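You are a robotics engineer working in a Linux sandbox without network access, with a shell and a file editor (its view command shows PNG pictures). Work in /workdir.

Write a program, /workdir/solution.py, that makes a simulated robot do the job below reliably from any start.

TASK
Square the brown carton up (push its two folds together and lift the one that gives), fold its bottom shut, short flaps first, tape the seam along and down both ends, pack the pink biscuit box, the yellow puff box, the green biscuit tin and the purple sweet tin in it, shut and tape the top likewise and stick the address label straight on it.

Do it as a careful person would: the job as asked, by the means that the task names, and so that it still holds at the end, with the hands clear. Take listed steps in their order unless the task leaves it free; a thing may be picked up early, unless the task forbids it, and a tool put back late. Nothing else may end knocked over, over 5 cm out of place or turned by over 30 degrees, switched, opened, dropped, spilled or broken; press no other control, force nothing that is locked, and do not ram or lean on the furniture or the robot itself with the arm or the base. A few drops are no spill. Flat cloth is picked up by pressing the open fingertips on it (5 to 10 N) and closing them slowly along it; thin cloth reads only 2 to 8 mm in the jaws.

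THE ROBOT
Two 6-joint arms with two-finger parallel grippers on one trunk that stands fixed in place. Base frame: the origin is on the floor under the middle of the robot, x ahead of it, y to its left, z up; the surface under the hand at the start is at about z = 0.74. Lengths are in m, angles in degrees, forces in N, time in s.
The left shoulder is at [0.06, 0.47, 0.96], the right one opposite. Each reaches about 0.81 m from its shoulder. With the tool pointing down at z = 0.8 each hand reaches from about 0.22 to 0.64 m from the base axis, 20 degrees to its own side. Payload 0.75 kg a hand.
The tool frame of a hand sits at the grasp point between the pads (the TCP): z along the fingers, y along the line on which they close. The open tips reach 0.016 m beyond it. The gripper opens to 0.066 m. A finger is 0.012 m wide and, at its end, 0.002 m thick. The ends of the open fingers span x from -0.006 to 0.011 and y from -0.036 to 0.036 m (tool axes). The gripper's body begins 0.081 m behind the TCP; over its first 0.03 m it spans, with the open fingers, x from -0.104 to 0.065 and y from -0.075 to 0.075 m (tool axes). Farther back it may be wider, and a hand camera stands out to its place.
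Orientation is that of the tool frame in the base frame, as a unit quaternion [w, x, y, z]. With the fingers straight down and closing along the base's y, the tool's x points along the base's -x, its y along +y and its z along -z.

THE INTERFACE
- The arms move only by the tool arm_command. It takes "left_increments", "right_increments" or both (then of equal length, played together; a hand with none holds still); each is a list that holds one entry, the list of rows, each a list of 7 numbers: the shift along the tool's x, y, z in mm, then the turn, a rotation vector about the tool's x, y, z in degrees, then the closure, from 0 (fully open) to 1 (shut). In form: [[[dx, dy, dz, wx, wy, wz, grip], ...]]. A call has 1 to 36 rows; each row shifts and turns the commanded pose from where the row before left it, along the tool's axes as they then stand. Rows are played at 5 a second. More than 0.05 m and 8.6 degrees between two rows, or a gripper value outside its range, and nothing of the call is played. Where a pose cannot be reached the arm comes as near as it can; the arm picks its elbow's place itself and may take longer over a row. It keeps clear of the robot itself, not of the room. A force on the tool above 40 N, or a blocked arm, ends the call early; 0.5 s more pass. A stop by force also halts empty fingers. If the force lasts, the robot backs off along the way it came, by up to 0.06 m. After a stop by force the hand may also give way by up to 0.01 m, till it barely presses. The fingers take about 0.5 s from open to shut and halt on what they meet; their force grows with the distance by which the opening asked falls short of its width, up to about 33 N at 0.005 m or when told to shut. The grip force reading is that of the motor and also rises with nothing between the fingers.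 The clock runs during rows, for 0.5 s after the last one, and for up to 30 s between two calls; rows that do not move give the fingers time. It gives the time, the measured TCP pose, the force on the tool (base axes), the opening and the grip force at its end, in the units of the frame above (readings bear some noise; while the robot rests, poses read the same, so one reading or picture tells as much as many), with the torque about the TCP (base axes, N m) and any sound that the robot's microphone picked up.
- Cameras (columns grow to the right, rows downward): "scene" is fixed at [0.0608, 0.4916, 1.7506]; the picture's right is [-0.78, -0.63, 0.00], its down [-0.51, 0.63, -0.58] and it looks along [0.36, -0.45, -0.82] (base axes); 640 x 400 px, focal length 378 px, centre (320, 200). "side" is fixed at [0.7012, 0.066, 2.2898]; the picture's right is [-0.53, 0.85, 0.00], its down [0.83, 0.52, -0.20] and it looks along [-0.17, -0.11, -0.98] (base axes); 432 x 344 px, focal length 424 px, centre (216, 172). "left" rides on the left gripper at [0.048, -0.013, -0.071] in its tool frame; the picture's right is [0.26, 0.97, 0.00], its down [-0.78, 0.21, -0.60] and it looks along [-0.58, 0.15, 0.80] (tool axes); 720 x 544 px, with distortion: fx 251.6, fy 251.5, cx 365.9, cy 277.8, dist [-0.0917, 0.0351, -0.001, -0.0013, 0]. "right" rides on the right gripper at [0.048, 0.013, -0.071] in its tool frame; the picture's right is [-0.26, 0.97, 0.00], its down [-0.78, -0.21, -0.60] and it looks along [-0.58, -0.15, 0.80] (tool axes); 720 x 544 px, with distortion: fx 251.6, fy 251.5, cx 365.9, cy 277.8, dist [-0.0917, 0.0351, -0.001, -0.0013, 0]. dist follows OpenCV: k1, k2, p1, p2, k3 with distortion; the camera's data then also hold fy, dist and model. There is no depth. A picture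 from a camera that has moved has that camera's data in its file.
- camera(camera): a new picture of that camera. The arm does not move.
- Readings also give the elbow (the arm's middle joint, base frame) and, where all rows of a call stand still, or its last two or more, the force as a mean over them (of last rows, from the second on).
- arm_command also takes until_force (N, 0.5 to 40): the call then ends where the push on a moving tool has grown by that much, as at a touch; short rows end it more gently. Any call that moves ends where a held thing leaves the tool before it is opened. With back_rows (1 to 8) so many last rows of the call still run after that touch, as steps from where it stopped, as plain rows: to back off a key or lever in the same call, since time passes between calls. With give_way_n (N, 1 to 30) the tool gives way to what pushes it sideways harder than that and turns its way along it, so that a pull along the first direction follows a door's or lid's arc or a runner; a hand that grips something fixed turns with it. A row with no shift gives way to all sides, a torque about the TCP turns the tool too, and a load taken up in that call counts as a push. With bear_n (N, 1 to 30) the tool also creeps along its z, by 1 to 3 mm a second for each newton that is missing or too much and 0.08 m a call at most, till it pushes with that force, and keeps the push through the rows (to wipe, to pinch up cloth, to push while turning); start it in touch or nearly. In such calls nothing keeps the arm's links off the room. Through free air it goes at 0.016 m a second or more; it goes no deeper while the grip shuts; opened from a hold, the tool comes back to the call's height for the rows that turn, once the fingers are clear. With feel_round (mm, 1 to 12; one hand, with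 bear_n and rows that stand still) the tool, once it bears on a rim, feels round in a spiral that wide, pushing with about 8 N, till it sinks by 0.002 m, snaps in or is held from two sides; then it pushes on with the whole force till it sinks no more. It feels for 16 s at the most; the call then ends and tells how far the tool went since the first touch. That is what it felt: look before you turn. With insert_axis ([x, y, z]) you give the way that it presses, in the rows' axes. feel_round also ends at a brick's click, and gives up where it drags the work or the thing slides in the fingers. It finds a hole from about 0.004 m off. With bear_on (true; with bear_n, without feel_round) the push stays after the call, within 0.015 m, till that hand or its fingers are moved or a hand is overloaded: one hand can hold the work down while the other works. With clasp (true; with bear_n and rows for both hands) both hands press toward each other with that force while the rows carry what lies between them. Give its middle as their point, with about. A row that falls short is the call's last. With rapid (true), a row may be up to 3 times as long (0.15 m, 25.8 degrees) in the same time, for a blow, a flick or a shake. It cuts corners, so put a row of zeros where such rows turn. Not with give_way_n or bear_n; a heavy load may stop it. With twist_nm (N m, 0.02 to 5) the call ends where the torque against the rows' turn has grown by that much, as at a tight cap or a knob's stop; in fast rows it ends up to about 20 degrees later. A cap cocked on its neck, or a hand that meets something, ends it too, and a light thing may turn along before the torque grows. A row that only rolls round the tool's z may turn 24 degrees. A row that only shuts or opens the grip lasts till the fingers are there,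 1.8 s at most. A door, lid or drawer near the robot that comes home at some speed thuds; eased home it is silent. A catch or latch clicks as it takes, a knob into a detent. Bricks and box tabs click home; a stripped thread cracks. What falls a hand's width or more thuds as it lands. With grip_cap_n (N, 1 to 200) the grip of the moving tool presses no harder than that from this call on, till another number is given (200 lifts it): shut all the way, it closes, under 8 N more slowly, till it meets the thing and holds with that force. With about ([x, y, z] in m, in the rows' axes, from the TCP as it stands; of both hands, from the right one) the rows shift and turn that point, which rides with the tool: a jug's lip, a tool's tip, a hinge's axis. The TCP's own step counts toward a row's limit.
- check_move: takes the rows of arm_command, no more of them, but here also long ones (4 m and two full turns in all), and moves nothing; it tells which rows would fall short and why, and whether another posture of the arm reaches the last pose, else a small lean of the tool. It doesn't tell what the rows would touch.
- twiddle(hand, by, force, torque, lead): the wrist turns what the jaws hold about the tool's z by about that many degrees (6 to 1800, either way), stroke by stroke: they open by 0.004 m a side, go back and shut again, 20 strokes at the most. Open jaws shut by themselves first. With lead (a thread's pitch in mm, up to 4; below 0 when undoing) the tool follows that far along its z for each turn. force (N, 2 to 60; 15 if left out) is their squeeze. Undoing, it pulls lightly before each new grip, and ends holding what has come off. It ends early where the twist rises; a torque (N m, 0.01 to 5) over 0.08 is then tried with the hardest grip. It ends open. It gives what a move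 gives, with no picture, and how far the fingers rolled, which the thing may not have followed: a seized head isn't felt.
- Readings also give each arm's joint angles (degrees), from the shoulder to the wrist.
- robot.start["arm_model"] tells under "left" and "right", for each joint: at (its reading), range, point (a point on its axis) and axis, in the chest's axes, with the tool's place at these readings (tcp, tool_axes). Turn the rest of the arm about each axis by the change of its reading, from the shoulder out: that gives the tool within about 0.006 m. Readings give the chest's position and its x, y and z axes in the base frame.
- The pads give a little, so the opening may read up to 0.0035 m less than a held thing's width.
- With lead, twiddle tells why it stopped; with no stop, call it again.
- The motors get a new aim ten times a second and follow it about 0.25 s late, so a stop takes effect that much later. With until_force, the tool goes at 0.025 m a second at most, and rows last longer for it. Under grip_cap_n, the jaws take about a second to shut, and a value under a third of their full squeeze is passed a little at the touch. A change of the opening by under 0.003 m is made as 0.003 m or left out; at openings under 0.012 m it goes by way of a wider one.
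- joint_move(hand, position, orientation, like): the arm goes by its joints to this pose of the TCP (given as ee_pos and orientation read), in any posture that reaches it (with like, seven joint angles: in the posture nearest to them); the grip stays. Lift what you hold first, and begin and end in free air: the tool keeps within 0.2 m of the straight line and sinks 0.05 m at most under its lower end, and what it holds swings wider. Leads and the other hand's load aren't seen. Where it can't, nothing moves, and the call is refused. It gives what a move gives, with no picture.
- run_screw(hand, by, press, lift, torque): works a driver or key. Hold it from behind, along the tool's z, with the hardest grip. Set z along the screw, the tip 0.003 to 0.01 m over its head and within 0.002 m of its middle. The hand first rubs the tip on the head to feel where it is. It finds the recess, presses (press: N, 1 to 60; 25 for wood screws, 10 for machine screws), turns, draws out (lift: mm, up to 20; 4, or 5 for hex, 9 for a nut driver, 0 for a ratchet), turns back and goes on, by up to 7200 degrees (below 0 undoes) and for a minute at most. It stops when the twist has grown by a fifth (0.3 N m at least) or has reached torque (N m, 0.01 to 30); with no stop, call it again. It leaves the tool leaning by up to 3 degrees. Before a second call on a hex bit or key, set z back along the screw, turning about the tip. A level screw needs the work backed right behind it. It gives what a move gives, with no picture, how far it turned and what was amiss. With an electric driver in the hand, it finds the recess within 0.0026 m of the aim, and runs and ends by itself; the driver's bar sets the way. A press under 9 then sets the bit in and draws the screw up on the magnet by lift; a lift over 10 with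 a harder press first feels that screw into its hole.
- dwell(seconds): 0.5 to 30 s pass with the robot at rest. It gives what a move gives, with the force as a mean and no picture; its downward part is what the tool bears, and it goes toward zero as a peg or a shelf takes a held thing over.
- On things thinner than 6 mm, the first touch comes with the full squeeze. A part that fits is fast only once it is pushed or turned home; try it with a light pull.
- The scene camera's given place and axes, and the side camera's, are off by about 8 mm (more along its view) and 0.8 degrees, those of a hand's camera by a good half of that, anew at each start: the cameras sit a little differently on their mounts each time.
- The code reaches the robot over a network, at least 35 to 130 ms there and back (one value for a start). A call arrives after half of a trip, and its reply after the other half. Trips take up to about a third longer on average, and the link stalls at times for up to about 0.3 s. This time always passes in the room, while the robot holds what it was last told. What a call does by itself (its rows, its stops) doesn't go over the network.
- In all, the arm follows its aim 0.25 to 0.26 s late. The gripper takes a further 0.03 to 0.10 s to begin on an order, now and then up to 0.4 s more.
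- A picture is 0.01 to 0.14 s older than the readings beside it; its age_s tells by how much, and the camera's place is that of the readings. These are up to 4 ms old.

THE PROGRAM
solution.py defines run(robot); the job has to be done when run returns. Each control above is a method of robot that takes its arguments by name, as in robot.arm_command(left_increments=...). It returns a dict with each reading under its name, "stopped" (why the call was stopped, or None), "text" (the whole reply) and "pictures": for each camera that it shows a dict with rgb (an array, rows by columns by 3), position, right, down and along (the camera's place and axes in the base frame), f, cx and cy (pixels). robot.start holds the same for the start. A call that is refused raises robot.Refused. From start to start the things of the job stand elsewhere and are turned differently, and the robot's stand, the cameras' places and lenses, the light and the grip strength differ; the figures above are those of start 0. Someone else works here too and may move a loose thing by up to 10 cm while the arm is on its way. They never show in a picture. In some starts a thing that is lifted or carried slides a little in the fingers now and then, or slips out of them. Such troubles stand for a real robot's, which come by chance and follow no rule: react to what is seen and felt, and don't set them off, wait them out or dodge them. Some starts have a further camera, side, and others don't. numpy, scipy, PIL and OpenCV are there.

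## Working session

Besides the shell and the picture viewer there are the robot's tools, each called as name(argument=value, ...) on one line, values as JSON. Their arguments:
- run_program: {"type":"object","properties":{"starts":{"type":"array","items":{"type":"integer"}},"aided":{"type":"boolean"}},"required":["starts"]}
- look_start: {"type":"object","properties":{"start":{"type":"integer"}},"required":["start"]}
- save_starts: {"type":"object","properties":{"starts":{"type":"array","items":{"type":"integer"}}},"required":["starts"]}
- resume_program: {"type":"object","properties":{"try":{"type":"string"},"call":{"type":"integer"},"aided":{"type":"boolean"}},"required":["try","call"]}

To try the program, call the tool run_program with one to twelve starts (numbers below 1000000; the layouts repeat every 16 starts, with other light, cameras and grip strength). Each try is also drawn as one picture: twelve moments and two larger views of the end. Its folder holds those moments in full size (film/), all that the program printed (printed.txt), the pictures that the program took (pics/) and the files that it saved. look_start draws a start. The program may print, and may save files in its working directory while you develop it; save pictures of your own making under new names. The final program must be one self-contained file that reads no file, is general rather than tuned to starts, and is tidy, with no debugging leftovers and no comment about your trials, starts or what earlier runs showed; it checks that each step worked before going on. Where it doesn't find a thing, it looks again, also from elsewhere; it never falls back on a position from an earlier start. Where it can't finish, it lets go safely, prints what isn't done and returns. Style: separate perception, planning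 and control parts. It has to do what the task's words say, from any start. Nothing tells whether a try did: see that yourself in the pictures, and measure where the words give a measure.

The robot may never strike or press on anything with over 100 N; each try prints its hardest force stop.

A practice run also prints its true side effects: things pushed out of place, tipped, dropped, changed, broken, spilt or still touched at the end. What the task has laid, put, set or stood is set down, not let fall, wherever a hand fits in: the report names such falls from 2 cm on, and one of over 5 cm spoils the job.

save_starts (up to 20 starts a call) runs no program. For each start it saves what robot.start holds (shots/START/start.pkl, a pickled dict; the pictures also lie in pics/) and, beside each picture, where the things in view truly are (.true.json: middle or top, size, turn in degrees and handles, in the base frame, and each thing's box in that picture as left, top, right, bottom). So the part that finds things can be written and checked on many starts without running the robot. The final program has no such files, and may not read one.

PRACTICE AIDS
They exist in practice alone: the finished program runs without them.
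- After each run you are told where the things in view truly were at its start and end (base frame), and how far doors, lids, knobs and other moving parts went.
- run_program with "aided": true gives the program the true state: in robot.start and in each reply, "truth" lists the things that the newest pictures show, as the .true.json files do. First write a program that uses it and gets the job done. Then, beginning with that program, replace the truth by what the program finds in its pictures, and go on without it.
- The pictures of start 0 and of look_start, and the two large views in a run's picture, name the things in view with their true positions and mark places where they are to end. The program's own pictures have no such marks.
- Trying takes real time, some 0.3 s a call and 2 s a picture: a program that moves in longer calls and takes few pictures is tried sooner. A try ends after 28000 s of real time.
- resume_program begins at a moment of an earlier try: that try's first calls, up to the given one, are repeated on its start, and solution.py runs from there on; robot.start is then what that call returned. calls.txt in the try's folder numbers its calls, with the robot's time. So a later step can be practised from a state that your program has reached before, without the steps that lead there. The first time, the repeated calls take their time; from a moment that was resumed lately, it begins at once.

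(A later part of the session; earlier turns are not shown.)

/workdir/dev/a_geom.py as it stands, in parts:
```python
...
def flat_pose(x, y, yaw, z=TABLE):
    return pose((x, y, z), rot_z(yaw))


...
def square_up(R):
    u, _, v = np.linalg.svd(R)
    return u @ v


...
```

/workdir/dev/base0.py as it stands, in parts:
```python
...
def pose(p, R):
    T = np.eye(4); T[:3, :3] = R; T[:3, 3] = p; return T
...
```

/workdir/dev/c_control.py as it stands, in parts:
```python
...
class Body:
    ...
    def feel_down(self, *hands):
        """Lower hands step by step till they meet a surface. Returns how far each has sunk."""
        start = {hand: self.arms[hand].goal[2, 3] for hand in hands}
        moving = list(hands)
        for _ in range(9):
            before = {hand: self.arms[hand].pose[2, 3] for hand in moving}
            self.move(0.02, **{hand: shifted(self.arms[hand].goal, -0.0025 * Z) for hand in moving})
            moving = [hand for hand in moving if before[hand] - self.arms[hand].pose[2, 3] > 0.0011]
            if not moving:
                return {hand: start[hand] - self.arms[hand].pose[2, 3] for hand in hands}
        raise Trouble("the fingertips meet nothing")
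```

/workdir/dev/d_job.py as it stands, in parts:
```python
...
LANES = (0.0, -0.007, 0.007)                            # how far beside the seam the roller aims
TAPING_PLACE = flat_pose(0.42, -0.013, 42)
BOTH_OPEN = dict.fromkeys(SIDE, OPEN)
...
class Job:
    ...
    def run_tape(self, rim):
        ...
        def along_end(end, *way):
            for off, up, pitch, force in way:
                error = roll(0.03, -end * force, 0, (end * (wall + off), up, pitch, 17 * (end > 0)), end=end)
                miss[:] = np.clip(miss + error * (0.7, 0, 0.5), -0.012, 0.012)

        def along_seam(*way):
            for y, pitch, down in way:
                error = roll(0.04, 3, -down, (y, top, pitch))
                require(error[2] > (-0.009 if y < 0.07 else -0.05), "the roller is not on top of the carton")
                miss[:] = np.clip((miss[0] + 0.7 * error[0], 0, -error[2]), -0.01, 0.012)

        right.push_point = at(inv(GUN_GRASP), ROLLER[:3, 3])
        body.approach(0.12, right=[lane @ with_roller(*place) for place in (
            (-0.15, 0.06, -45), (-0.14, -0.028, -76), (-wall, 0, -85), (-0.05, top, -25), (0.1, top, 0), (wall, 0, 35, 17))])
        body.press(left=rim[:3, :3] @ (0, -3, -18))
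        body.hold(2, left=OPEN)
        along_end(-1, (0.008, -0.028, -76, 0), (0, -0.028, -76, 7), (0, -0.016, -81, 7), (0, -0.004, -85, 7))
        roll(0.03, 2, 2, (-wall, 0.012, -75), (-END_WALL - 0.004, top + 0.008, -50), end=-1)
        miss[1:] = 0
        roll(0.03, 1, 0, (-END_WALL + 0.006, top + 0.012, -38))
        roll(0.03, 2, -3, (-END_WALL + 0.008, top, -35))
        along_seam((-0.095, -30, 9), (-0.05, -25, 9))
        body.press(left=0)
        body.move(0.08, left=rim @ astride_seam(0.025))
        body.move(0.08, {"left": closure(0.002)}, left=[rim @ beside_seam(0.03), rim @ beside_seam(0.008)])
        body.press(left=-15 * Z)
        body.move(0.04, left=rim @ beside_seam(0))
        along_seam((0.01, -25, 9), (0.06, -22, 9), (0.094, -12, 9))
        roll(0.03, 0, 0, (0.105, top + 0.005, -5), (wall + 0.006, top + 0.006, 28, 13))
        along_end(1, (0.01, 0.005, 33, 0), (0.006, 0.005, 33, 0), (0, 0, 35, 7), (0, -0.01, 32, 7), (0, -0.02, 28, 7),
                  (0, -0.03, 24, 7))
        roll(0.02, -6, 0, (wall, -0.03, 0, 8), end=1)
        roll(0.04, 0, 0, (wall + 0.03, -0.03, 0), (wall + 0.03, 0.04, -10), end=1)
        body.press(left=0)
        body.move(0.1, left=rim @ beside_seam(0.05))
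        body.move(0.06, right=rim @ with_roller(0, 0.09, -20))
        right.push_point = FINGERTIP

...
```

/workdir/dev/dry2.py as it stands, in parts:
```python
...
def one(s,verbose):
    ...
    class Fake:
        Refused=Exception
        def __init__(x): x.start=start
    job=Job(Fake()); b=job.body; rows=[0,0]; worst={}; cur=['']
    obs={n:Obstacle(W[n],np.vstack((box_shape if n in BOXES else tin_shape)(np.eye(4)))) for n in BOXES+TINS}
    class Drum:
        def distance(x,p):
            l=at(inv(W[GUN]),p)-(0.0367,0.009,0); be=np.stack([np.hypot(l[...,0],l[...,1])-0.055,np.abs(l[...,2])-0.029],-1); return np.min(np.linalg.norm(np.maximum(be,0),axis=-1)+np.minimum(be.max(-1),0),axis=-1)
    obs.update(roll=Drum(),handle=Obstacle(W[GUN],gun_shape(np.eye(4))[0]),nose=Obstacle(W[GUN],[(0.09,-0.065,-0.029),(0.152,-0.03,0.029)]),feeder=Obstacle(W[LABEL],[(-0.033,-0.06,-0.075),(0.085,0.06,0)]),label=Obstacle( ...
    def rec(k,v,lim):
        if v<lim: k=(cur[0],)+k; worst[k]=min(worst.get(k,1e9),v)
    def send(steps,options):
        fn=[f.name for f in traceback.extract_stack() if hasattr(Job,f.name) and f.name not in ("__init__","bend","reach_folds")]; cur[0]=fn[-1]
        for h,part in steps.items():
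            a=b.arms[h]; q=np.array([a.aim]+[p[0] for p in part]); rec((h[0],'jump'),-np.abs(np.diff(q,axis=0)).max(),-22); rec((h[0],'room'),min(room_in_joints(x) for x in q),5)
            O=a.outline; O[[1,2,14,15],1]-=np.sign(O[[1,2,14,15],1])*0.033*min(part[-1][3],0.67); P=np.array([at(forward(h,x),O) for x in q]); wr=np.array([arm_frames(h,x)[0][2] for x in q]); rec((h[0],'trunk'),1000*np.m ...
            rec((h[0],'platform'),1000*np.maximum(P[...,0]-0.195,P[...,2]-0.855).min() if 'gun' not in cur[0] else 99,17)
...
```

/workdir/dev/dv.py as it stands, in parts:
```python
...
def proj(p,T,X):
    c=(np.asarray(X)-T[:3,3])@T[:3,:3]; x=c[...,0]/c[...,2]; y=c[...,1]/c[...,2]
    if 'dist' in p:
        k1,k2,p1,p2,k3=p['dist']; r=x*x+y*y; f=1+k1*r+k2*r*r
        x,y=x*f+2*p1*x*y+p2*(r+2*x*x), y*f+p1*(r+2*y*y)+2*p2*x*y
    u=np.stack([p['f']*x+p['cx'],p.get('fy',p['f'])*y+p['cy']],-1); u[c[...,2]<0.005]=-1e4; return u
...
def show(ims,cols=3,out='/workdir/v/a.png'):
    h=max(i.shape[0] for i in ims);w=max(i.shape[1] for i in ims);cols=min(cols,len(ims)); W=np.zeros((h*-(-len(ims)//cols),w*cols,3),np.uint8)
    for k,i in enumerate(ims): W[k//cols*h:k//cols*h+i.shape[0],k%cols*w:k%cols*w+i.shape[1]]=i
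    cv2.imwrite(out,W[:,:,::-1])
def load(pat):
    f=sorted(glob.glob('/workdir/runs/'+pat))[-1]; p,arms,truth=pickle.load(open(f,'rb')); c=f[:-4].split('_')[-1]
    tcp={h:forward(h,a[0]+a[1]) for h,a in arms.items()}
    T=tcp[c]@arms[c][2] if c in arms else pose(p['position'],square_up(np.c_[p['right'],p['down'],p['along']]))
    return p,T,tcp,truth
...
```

View /workdir/v/a.png

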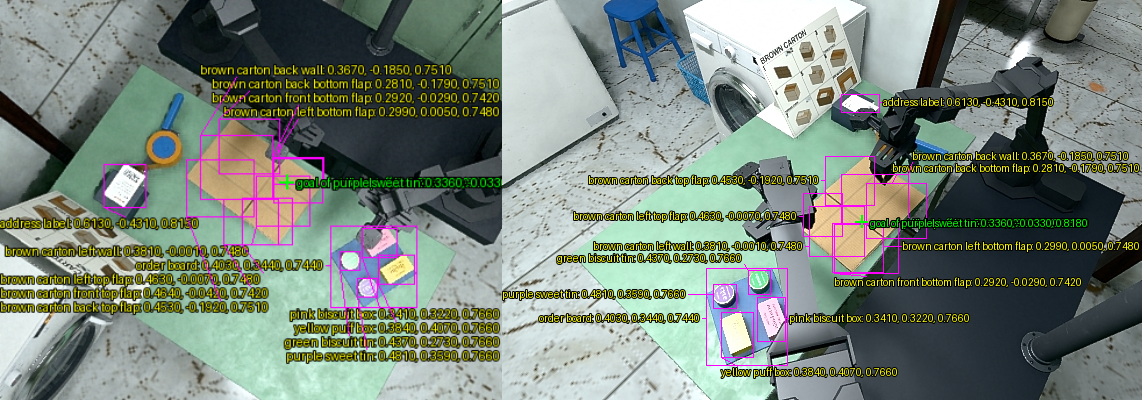

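```bash
cd /workdir/dev; python3 - <<'E'
s=open('d_job.py').read()
s=s.replace("TAPING_PLACE = flat_pose(0.42, -0.013, 42)","TAPING_PLACE = flat_pose(0.40, -0.038, 51)              # aslant, or the right shoulder cannot bear the gun at the far end")
s=s.replace("17 * (end > 0)","11 * (end > 0)").replace("(wall, 0, 35, 17)","(wall, 0, 35, 11)").replace("top + 0.006, 28, 13)","top + 0.006, 28, 9)").replace("(wall, -0.03, 0, 8)","(wall, -0.03, 0, 6)")
open('d_job.py','w').write(s)
E
time python3 dry2.py
```

```text
take_gun r feeder {2: 2, 0: 6} 2
put_gun_back r room {1: 3, 2: 3, 3: 3, 4: 3, 6: 3} 16
run_tape r platform {0: 8, 1: 8, 2: 8, 3: 8, 4: 8} 16
stick_label r nose {0: 4, 3: 4, 7: 4, 13: 4} 4
take_gun r room {4: 4, 6: 4, 10: 4, 14: 4, 1: 5} 8
put_gun_back r feeder {2: 7} 1
turn_over l green  {5: 5} 1
turn_over l platform {5: -9} 1
turn_over r roll {5: 7} 1
run_tape r leafle {8: -11, 9: -6, 5: 1, 11: 3} 4
drag_flat l platform {7: -5} 1
pack l platform {8: 13} 1
drag_flat r platform {9: 17} 1
pop_open r roll {13: 1} 1
[('left', np.float64(0.5)), ('right', np.float64(0.41)), ('right', np.float64(0.44))]
real	1m6.519s
user	1m6.300s
sys	0m0.233s
```

```bash
cd /workdir/dev; cat lg; W=200 ./lg 106_start101 | head -60
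```

```text
#!/bin/bash
# compact log of newest run (or given pattern)
cd /workdir/runs; d=$(ls -d ${1:-[0-9]}*/|sort|tail -1); echo $d
sed -E 's/ (bbf|btf|fbf|ftf|lbf|ltf|rbf|rtf)[=~]-?[01]\b//g; s/ (bw|rw)[=~][0-9]+//g; s/; the commanded pose is now.*//; s/array//g; s/ +/ /g' $d/log.txt | cut -c1-${W:-230}
106_start101/
== 0 find the carton
 > calibrate call 0 t=0
== 1 find the other things
 > survey call 102 t=150
 thing 106 pink biscuit box (([0.352, 0.355, 0.784]), -81) true [0.347, 0.359, 0.766] yaw -81.0 tilt 0
 thing 106 yellow puff box (([0.448, 0.369, 0.784]), -81) true [0.442, 0.374, 0.766] yaw -81.0 tilt 0
 thing 106 green biscuit tin (([0.369, 0.248, 0.785]), 0) true [0.364, 0.252, 0.766] yaw -81.0 tilt 0
 thing 106 purple sweet tin (([0.464, 0.262, 0.785]), 0) true [0.459, 0.267, 0.766] yaw -81.0 tilt 0
 thing 110 tape gun (([ 0.358, -0.354, 0.769]), 10) true [0.358, -0.353, 0.769] yaw 10.0 tilt 0
 thing 110 address label (([ 0.57 , -0.335, 0.815]), 1) true [0.57, -0.331, 0.815] yaw -89.0 tilt 0
== 2 square the carton up
 > square_up call 110 t=158
 carton [113, 114] ('lying', [0.358, -0.068], [-3, 87, 0, 0, 0, 0]) (310, 1, 100) 0.5s | mid [ 0.358 -0.065 0.746] yaw -2.0 tilt 0 lw=2 
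 > drag_flat call 114 t=162
 carton [127, 128] ('lying', [0.463, -0.035], [1, 87, 0, 0, 0, 0]) (316, 2, 100) 0.4s | mid [ 0.464 -0.032 0.746] yaw 1.0 tilt 0 lw=2 
 > pop_open call 128 t=179
 TROUBLE 136 the folds are not between the fingers [('pop_open', 1410), ('require', 1248)]
 136 l p [0.441 0.159 0.756] err [-2.7 -5. 0.2] F [-3.9, 5.0, 4.7] w 0.0057
 136 r p [ 0.441 -0.222 0.788] err [-7.2 12.4 -1. ] F [0.5, 0.0, -3.0] w 0.0203
 > let_go call 136 t=189
 > park call 144 t=198
== 2 square the carton up
 > square_up call 145 t=200
 carton [148, 149] ('lying', [0.465, -0.062], [2, 87, 0, 0, 0, 0]) (335, 1, 100) 0.5s | mid [ 0.466 -0.059 0.746] yaw 2.0 tilt 0 lw=2 
 > drag_flat call 149 t=203
 carton [163, 164] ('lying', [0.465, -0.034], [1, 87, 0, 0, 0, 0]) (326, 2, 100) 0.4s | mid [ 0.464 -0.03 0.746] yaw 2.0 tilt 0 lw=2 
 > pop_open call 164 t=222
 TROUBLE 172 the folds are not between the fingers [('pop_open', 1410), ('require', 1248)]
 172 l p [0.434 0.154 0.756] err [ -9.2 -10.5 0.1] F [-2.9, 2.0, 2.6] w 0.0055
 172 r p [ 0.444 -0.221 0.784] err [-7.5 11.9 -2.2] F [0.0, -0.5, -2.9] w 0.0172
 > let_go call 172 t=233
 > park call 180 t=242
== 2 square the carton up
 > square_up call 181 t=244
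 carton [184, 185] ('lying', [0.468, -0.063], [4, 87, 0, 0, 0, 0]) (324, 1, 100) 0.5s | mid [ 0.468 -0.06 0.746] yaw 5.0 tilt 0 lw=2 
 > drag_flat call 185 t=247
 carton [198, 199] ('lying', [0.466, -0.036], [1, 87, 0, 0, 0, 0]) (335, 2, 100) 0.4s | mid [ 0.465 -0.032 0.746] yaw 2.0 tilt 0 lw=2 
 > pop_open call 199 t=265
 TROUBLE 207 the folds are not between the fingers [('pop_open', 1410), ('require', 1248)]
 207 l p [0.435 0.152 0.756] err [ -9.7 -11.3 0. ] F [-2.5, 2.1, 1.8] w 0.0049
 207 r p [ 0.445 -0.224 0.786] err [-6.3 12.4 -3.6] F [-0.2, 0.4, -2.6] w 0.0226
 > let_go call 207 t=276
 > park call 215 t=285
end 216 286.6 mid [ 0.468 -0.047 0.746] yaw 2.0 tilt 0 lw=2 
```

```bash
cd /workdir/dev; cat > q4.py <<'E'
exec(open('dv.py').read())
for p,a,b in (('106_start101',129,136),('106_start101',165,172),('106_start97',0,0),('106_start104',0,0)):
    d=glob.glob('/workdir/runs/'+p+'/')[0]; rec,_=pickle.load(open(d+'rec.pkl','rb'))
    if not a: a=[int(l.split('call')[1].split()[0]) for l in open(d+'log.txt') if '> pop_open' in l][0]+1; b=a+8
    print(p)
    for n,t,w,r,H in rec:
        if a<=n<=b: print(n,w[0][:6],*[f"| {h[0]} {(x['pose'][:3,3]*1000).round().astype(int)} e{((x['pose']-x['goal'])[:3,3]*1000).round().astype(int)} w{x['width']*1000:.1f}" for h,x in H.items()])
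E
python3 q4.py; cat mk; cat x9.py | head -20; ls /workdir/runs/106_start101 | head -30
```

```text
106_start101
129 reach_ | l [446 181 867] e[ 2  2 -1] w5.7 | r [ 448 -255  870] e[-1 -1 -1] w20.3
130 reach_ | l [445 181 764] e[2 1 0] w5.7 | r [ 450 -255  769] e[ 2 -2  1] w20.3
131 reach_ | l [444 182 760] e[ 1  2 -2] w5.7 | r [ 450 -255  767] e[ 2 -2  2] w20.0
132 reach_ | l [444 181 758] e[ 0  2 -1] w5.7 | r [ 451 -255  766] e[ 3 -1  4] w19.8
133 reach_ | l [444 182 756] e[ 0  2 -1] w5.7
134 reach_ | l [444 182 756] e[0 2 2] w5.7
135 pop_op | l [441 159 756] e[-3 -5  0] w5.7 | r [ 440 -226  765] e[-8 12 -1] w20.3
136 bend | l [441 159 756] e[-3 -5  0] w5.7 | r [ 441 -222  788] e[-7 12 -1] w20.3
106_start101
165 reach_ | l [442 181 867] e[-1  1  0] w5.7 | r [ 451 -253  870] e[-1 -1 -1] w17.2
166 reach_ | l [442 182 764] e[-1  1  0] w5.7 | r [ 450 -253  766] e[-1 -1 -2] w17.2
167 reach_ | l [442 182 762] e[-1  1  0] w5.7 | r [ 450 -253  764] e[-1 -1 -1] w17.2
168 reach_ | l [442 182 759] e[-1  1 -1] w5.7 | r [ 451 -252  763] e[-1 -1  0] w16.9
169 reach_ | l [441 182 756] e[-2  2 -1] w5.7
170 reach_ | l [441 182 756] e[-2  2  2] w5.7
171 pop_op | l [440 165 756] e[-3  1  0] w5.7 | r [ 446 -230  761] e[-5  6 -2] w16.9
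172 bend | l [434 154 756] e[ -9 -10   0] w5.5 | r [ 444 -221  784] e[-8 12 -2] w17.2
106_start97
135 reach_ | l [441 125 868] e[ 3 -1  0] w5.4 | r [ 432 -308  870] e[-3  0 -1] w20.2
136 reach_ | l [440 125 764] e[ 2 -1  0] w5.4 | r [ 434 -307  769] e[-1  1  1] w20.2
137 reach_ | l [440 125 761] e[ 2 -1 -1] w5.4 | r [ 433 -307  765] e[-2  1  0] w20.2
138 reach_ | l [440 125 758] e[ 1  0 -1] w5.4 | r [ 434 -307  763] e[-1  1  0] w20.2
139 reach_ | l [441 125 757] e[2 0 0] w5.4 | r [ 433 -308  760] e[-2  0  0] w20.2
140 reach_ | l [441 125 757] e[3 0 2] w5.4 | r [ 433 -308  759] e[-1  0  2] w20.2
141 pop_op | l [436 105 757] e[-2 -4  0] w5.8 | r [ 436 -294  759] e[ 1 -2  0] w20.9
142 bend | l [436 105 757] e[-2 -4  0] w4.7 | r [ 435 -289  783] e[0 0 0] w19.4
143 bend | l [436 106 757] e[-2 -4  0] w4.3 | r [ 434 -289  783] e[-1  1  0] w18.7
106_start104
135 reach_ | l [426 191 869] e[2 1 1] w4.9 | r [ 438 -243  869] e[ 0  1 -1] w19.9
136 reach_ | l [424 191 765] e[0 2 1] w4.9 | r [ 439 -243  768] e[1 1 0] w19.9
137 reach_ | l [424 192 762] e[-1  2  0] w4.9 | r [ 439 -243  765] e[1 1 0] w19.9
138 reach_ | l [423 193 758] e[-2  3 -1] w4.9 | r [ 438 -243  763] e[0 0 0] w19.9
139 reach_ | l [422 193 755] e[-2  3 -2] w4.9 | r [ 438 -243  761] e[0 1 0] w19.9
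140 reach_ | l [422 193 755] e[-2  3  1] w5.3 | r [ 438 -243  758] e[0 0 1] w19.6
141 reach_ | r [ 438 -244  758] e[0 0 3] w19.6
142 pop_op | l [421 171 755] e[-3 -3  0] w4.2 | r [ 435 -225  759] e[-2  3  0] w19.2
143 bend | l [422 171 755] e[-3 -3  0] w3.8 | r [ 435 -224  778] e[-2  1 -4] w18.9
#!/bin/bash
# ./mk 'python lines' : dev build ; ./mk final : final build
cd /workdir/dev
if [ "$1" = final ]; then cat a_geom.py b_vision.py b_zplan.py c_control.py d_job.py z_run.py > ../solution.py
else cat a_geom.py b_vision.py b_zplan.py c_control.py d_job.py z_run.py harness.py > ../solution.py; if [ -f "$1" ]; then cat $1 >> ../solution.py; else echo "$1" >> ../solution.py; fi; fi
python3 -m py_compile ../solution.py
RESUME="/workdir/runs/096_start7/state_243.pkl"; ROLLER_LOG=True
def EXPERIMENT(j):
    j.run_tape(j.carton.rim); j.put_gun_back(); log(j.seam_is_taped())
calls.txt
film.png
log.txt
printed.txt
rec.pkl
solution.py
state_000.pkl
state_102.pkl
state_110.pkl
state_114.pkl
state_128.pkl
state_136.pkl
state_144.pkl
state_145.pkl
state_149.pkl
state_164.pkl
state_172.pkl
state_180.pkl
state_181.pkl
state_185.pkl
state_199.pkl
state_207.pkl
state_215.pkl
state_end.pkl
```

```bash
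cd /workdir/dev; cat > q5.py <<'E'
exec(open('dv.py').read())
out={}
for d in sorted(glob.glob('/workdir/runs/10[56]_*/')+glob.glob('/workdir/runs/096_*/')):
    try: rec,_=pickle.load(open(d+'rec.pkl','rb'))
    except Exception as e: continue
    last={}; seq={}
    for n,t,w,r,H in rec:
        for h,x in H.items():
            if h in last and w and w[0] in('reach_folds','drag_flat') and abs(last[h]['goal'][2,3]-x['goal'][2,3]-0.0025)<2e-5:
                seq.setdefault(h,[]).append(((last[h]['pose'][2,3]-x['pose'][2,3])*1000,x['pose'][2,3]*1000,w[0]))
            elif h in seq:
                s=seq.pop(h); out.setdefault((h,s[0][2]),[]).append(','.join(f'{a:.1f}' for a,_,_ in s[-2:])+f'@{s[-1][1]:.0f}')
            last[h]=x
for k,v in out.items(): print(k,' '.join(v))
E
python3 q5.py
```

```text
('left', 'reach_folds') 2.4,0.3@756 2.1,0.4@756 2.9,0.1@756 2.1,0.5@756 3.2,0.3@756 1.2,0.1@756 1.9,0.0@754 1.7,0.1@754 2.6,0.1@756 2.8,0.6@756 4.0,0.8@756 2.3,0.0@755 2.3,0.1@755 2.2,0.1@756 2.3,0.6@757 3.5,0.5@755 1.4,0.1@755 2.0,0.9@755 1.3,0.1@755 3.2,0.7@756 1.7,-0.0@756 3.2,0.4@756 2.2,0.3@755 2.7,0.8@756 2.7,0.4@756 2.3,0.1@755 1.5,-0.0@755 2.3,0.2@755 3.7,0.6@756 2.4,0.1@756 2.4,0.1@756 2.6,0.2@756 4.0,0.8@756 3.0,1.0@756 2.9,0.1@755 2.9,0.4@755 2.4,0.3@756 2.5,0.1@756 3.2,0.1@756 3.1,0.5@760 2.6,0.2@756 2.8,0.1@756 3.1,0.4@755 2.1,-0.0@756 1.4,0.2@755 3.1,-0.0@755 1.3,0.3@757 0.9@764 4.3,0.1@757 3.4,0.1@755 2.6,0.2@756
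('right', 'reach_folds') 1.5,0.1@758 2.8,0.5@759 2.9,0.9@760 1.9,0.1@759 1.1@764 1.6,0.1@757 2.1,0.7@759 3.4,0.2@759 1.9,0.0@758 1.3,0.2@759 2.1,0.1@758 1.3,-0.0@759 2.7,0.2@760 3.7,0.1@759 1.3,0.2@760 1.7,0.8@766 1.7,0.9@763 0.8@766 1.7,0.1@759 2.3,0.0@758 1.6,0.3@760 3.5,0.2@759 1.9,0.1@758 1.7,0.3@760 1.6,0.1@757 2.6,1.0@759 1.3,0.2@760
('left', 'drag_flat') 2.8,0.8@767 2.4,0.5@767 1.9,0.8@770 2.2,0.2@767 2.8,0.3@766 5.3,0.1@767 1.4,0.8@767 1.8,0.5@767 1.7,0.4@767 3.5,0.4@770 2.3,0.3@767 1.4,0.3@767 1.3,0.4@767 2.1,0.5@767 2.7,0.3@767 2.7,0.6@765 3.2,0.4@766 1.3,0.3@767 3.2,0.2@766 2.1,0.1@766 3.8,1.0@767 1.3,0.8@769 3.6,0.7@766 2.0,0.2@766 2.0,0.6@768
('right', 'drag_flat') 2.3,0.1@767 1.4,-0.0@768 3.6,0.3@766 1.3,0.1@765 1.8,0.0@765 1.9,0.4@766 3.4,1.0@768 1.8,-0.1@767 3.1,0.9@767 2.3,0.1@766 1.8,-0.0@768 1.8,0.1@768 2.2,0.8@768 1.8,0.0@767 2.0,0.1@766 4.4,1.0@769 1.9,0.1@767 2.2,0.0@767 1.6,-0.0@768 2.4,0.2@768 2.5,0.2@768 1.6,0.1@766 4.4,0.9@768 2.3,0.3@766 1.5,-0.0@767
```

```bash
cd /workdir/dev; sed -i 's/self.arms\[hand\].pose\[2, 3\] > 0.0011\]/self.arms[hand].pose[2, 3] > 0.00045]/' c_control.py; python3 - <<'E'
import json,glob
for s in (0,5,7,8,9,11):
    T={}
    for f in glob.glob(f'/workdir/shots/{s}/pics/000_*.true.json'):
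        j=json.load(open(f))
        for t in (j if isinstance(j,list) else j.get('things',j.get('truth'))): T[t['name']]=t
    print(s,[(n,{k:v for k,v in t.items() if k in('centre','size','yaw')}) for n,t in T.items() if 'carton' not in n and 'tin' not in n and 'box' not in n and 'board' not in n and 'gun' not in n])
E
python3 dry2.py 8 | grep leaf | head -20; ls /workdir/shots/8/pics
```

```text
0 [('address label', {'centre': [0.613, -0.431, 0.815], 'size': [0.076, 0.114, 0.0], 'yaw': -90.0})]
5 [('address label', {'centre': [0.57, -0.331, 0.815], 'size': [0.076, 0.114, 0.0], 'yaw': -89.0})]
7 [('address label', {'centre': [0.568, -0.416, 0.815], 'size': [0.076, 0.114, 0.0], 'yaw': -97.0})]
8 [('address label', {'centre': [0.558, -0.341, 0.815], 'size': [0.076, 0.114, 0.0], 'yaw': -89.0})]
9 [('address label', {'centre': [0.565, -0.326, 0.815], 'size': [0.076, 0.114, 0.0], 'yaw': -85.0})]
11 [('address label', {'centre': [0.575, -0.398, 0.815], 'size': [0.076, 0.114, 0.0], 'yaw': -90.0})]
run_tape leaflet 272 35 [ 0.669 -0.287  1.003] [-0.114 -0.012 -0.011]
run_tape leaflet 274 35 [ 0.669 -0.287  1.003] [-0.114 -0.012 -0.011]
run_tape leaflet 275 35 [ 0.664 -0.282  1.003] [-0.114 -0.012 -0.011]
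run_tape leaflet 276 35 [ 0.67  -0.287  0.995] [-0.114 -0.012 -0.011]
run_tape leaflet 277 35 [ 0.679 -0.295  0.989] [-0.114 -0.012 -0.011]
run_tape leaflet 278 35 [ 0.679 -0.295  0.989] [-0.114 -0.012 -0.011]
run_tape r leafle {8: -11} 1
000_left.json
000_left.png
000_left.true.json
000_right.json
000_right.png
000_right.true.json
000_scene.json
000_scene.png
000_scene.true.json
000_side.json
000_side.png
000_side.true.json
```

```bash
cd /workdir/dev; rm -f ../v/a.png; cat > q6.py <<'E'
exec(open('dv.py').read())
ims=[]
for s in (8,9,5):
    st=pickle.load(open(f'/workdir/shots/{s}/start.pkl','rb'))
    for c in ('scene','side'):
        p=st['pictures'].get(c)
        if p is None: ims.append(np.zeros((10,10,3),np.uint8)); continue
        T=pose(p['position'],square_up(np.c_[p['right'],p['down'],p['along']])); im=p['rgb'].copy()
        for P,col in (((0.679,-0.295,0.99),(255,0,0)),((0.679,-0.295,0.74),(0,0,255))):
            u=proj(p,T,np.array([P]))[0]; cv2.circle(im,tuple(int(x) for x in u),2,col,-1)
        u=proj(p,T,np.array([(0.7,-0.35,0.85)]))[0].astype(int); w=110 if c=='scene' else 80
        im=cv2.copyMakeBorder(im,200,200,200,200,0)[u[1]+200-w:u[1]+200+w,u[0]+200-w:u[0]+200+w]; ims.append(cv2.resize(im,(360,360),interpolation=cv2.INTER_CUBIC))
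show([ims[i] for i in (0,2,4,1,3,5)])
E
python3 q6.py
```

```text
(no output)
```

View /workdir/v/a.png

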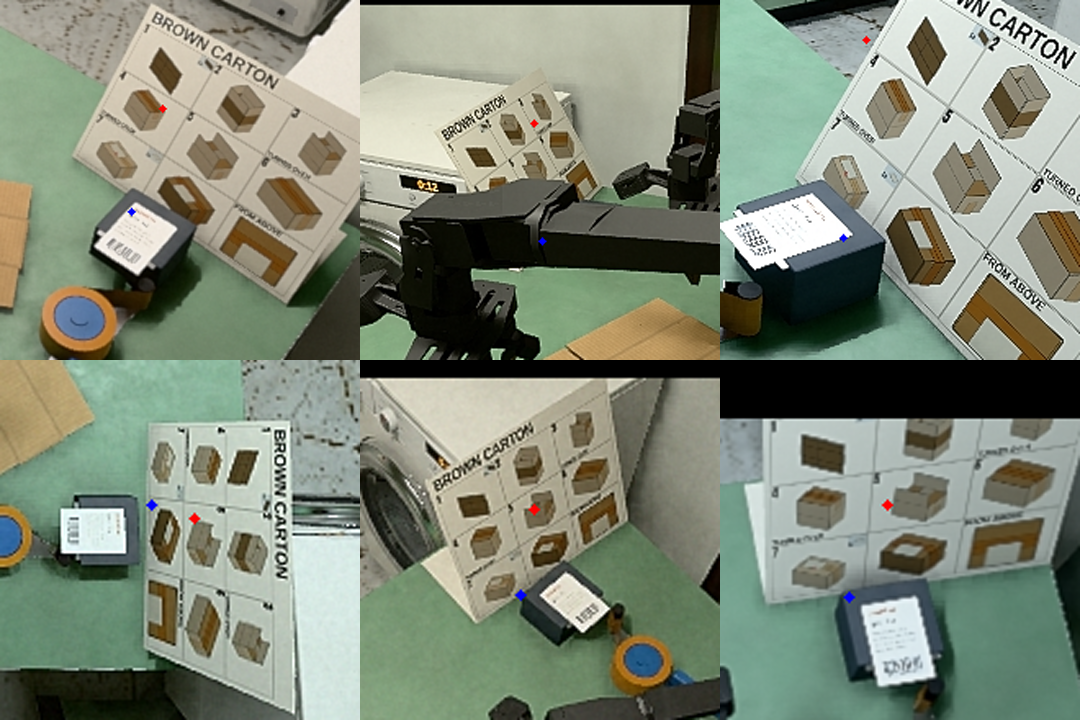

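```bash
cd /workdir/dev; sed -i 's/leaflet=Obstacle(W\[LABEL\],\[(0.11,-0.3,-0.075),(0.3,0.21,0.19)\])/leaflet=Obstacle(W[LABEL]@pose((0.105,0,-0.075),rot_y(18)),[(0,-0.3,0),(0.2,0.21,0.33)])/' dry2.py; ./mk 'TRIES=3; ROLLER_LOG=True'
```

```text
(no output)
```

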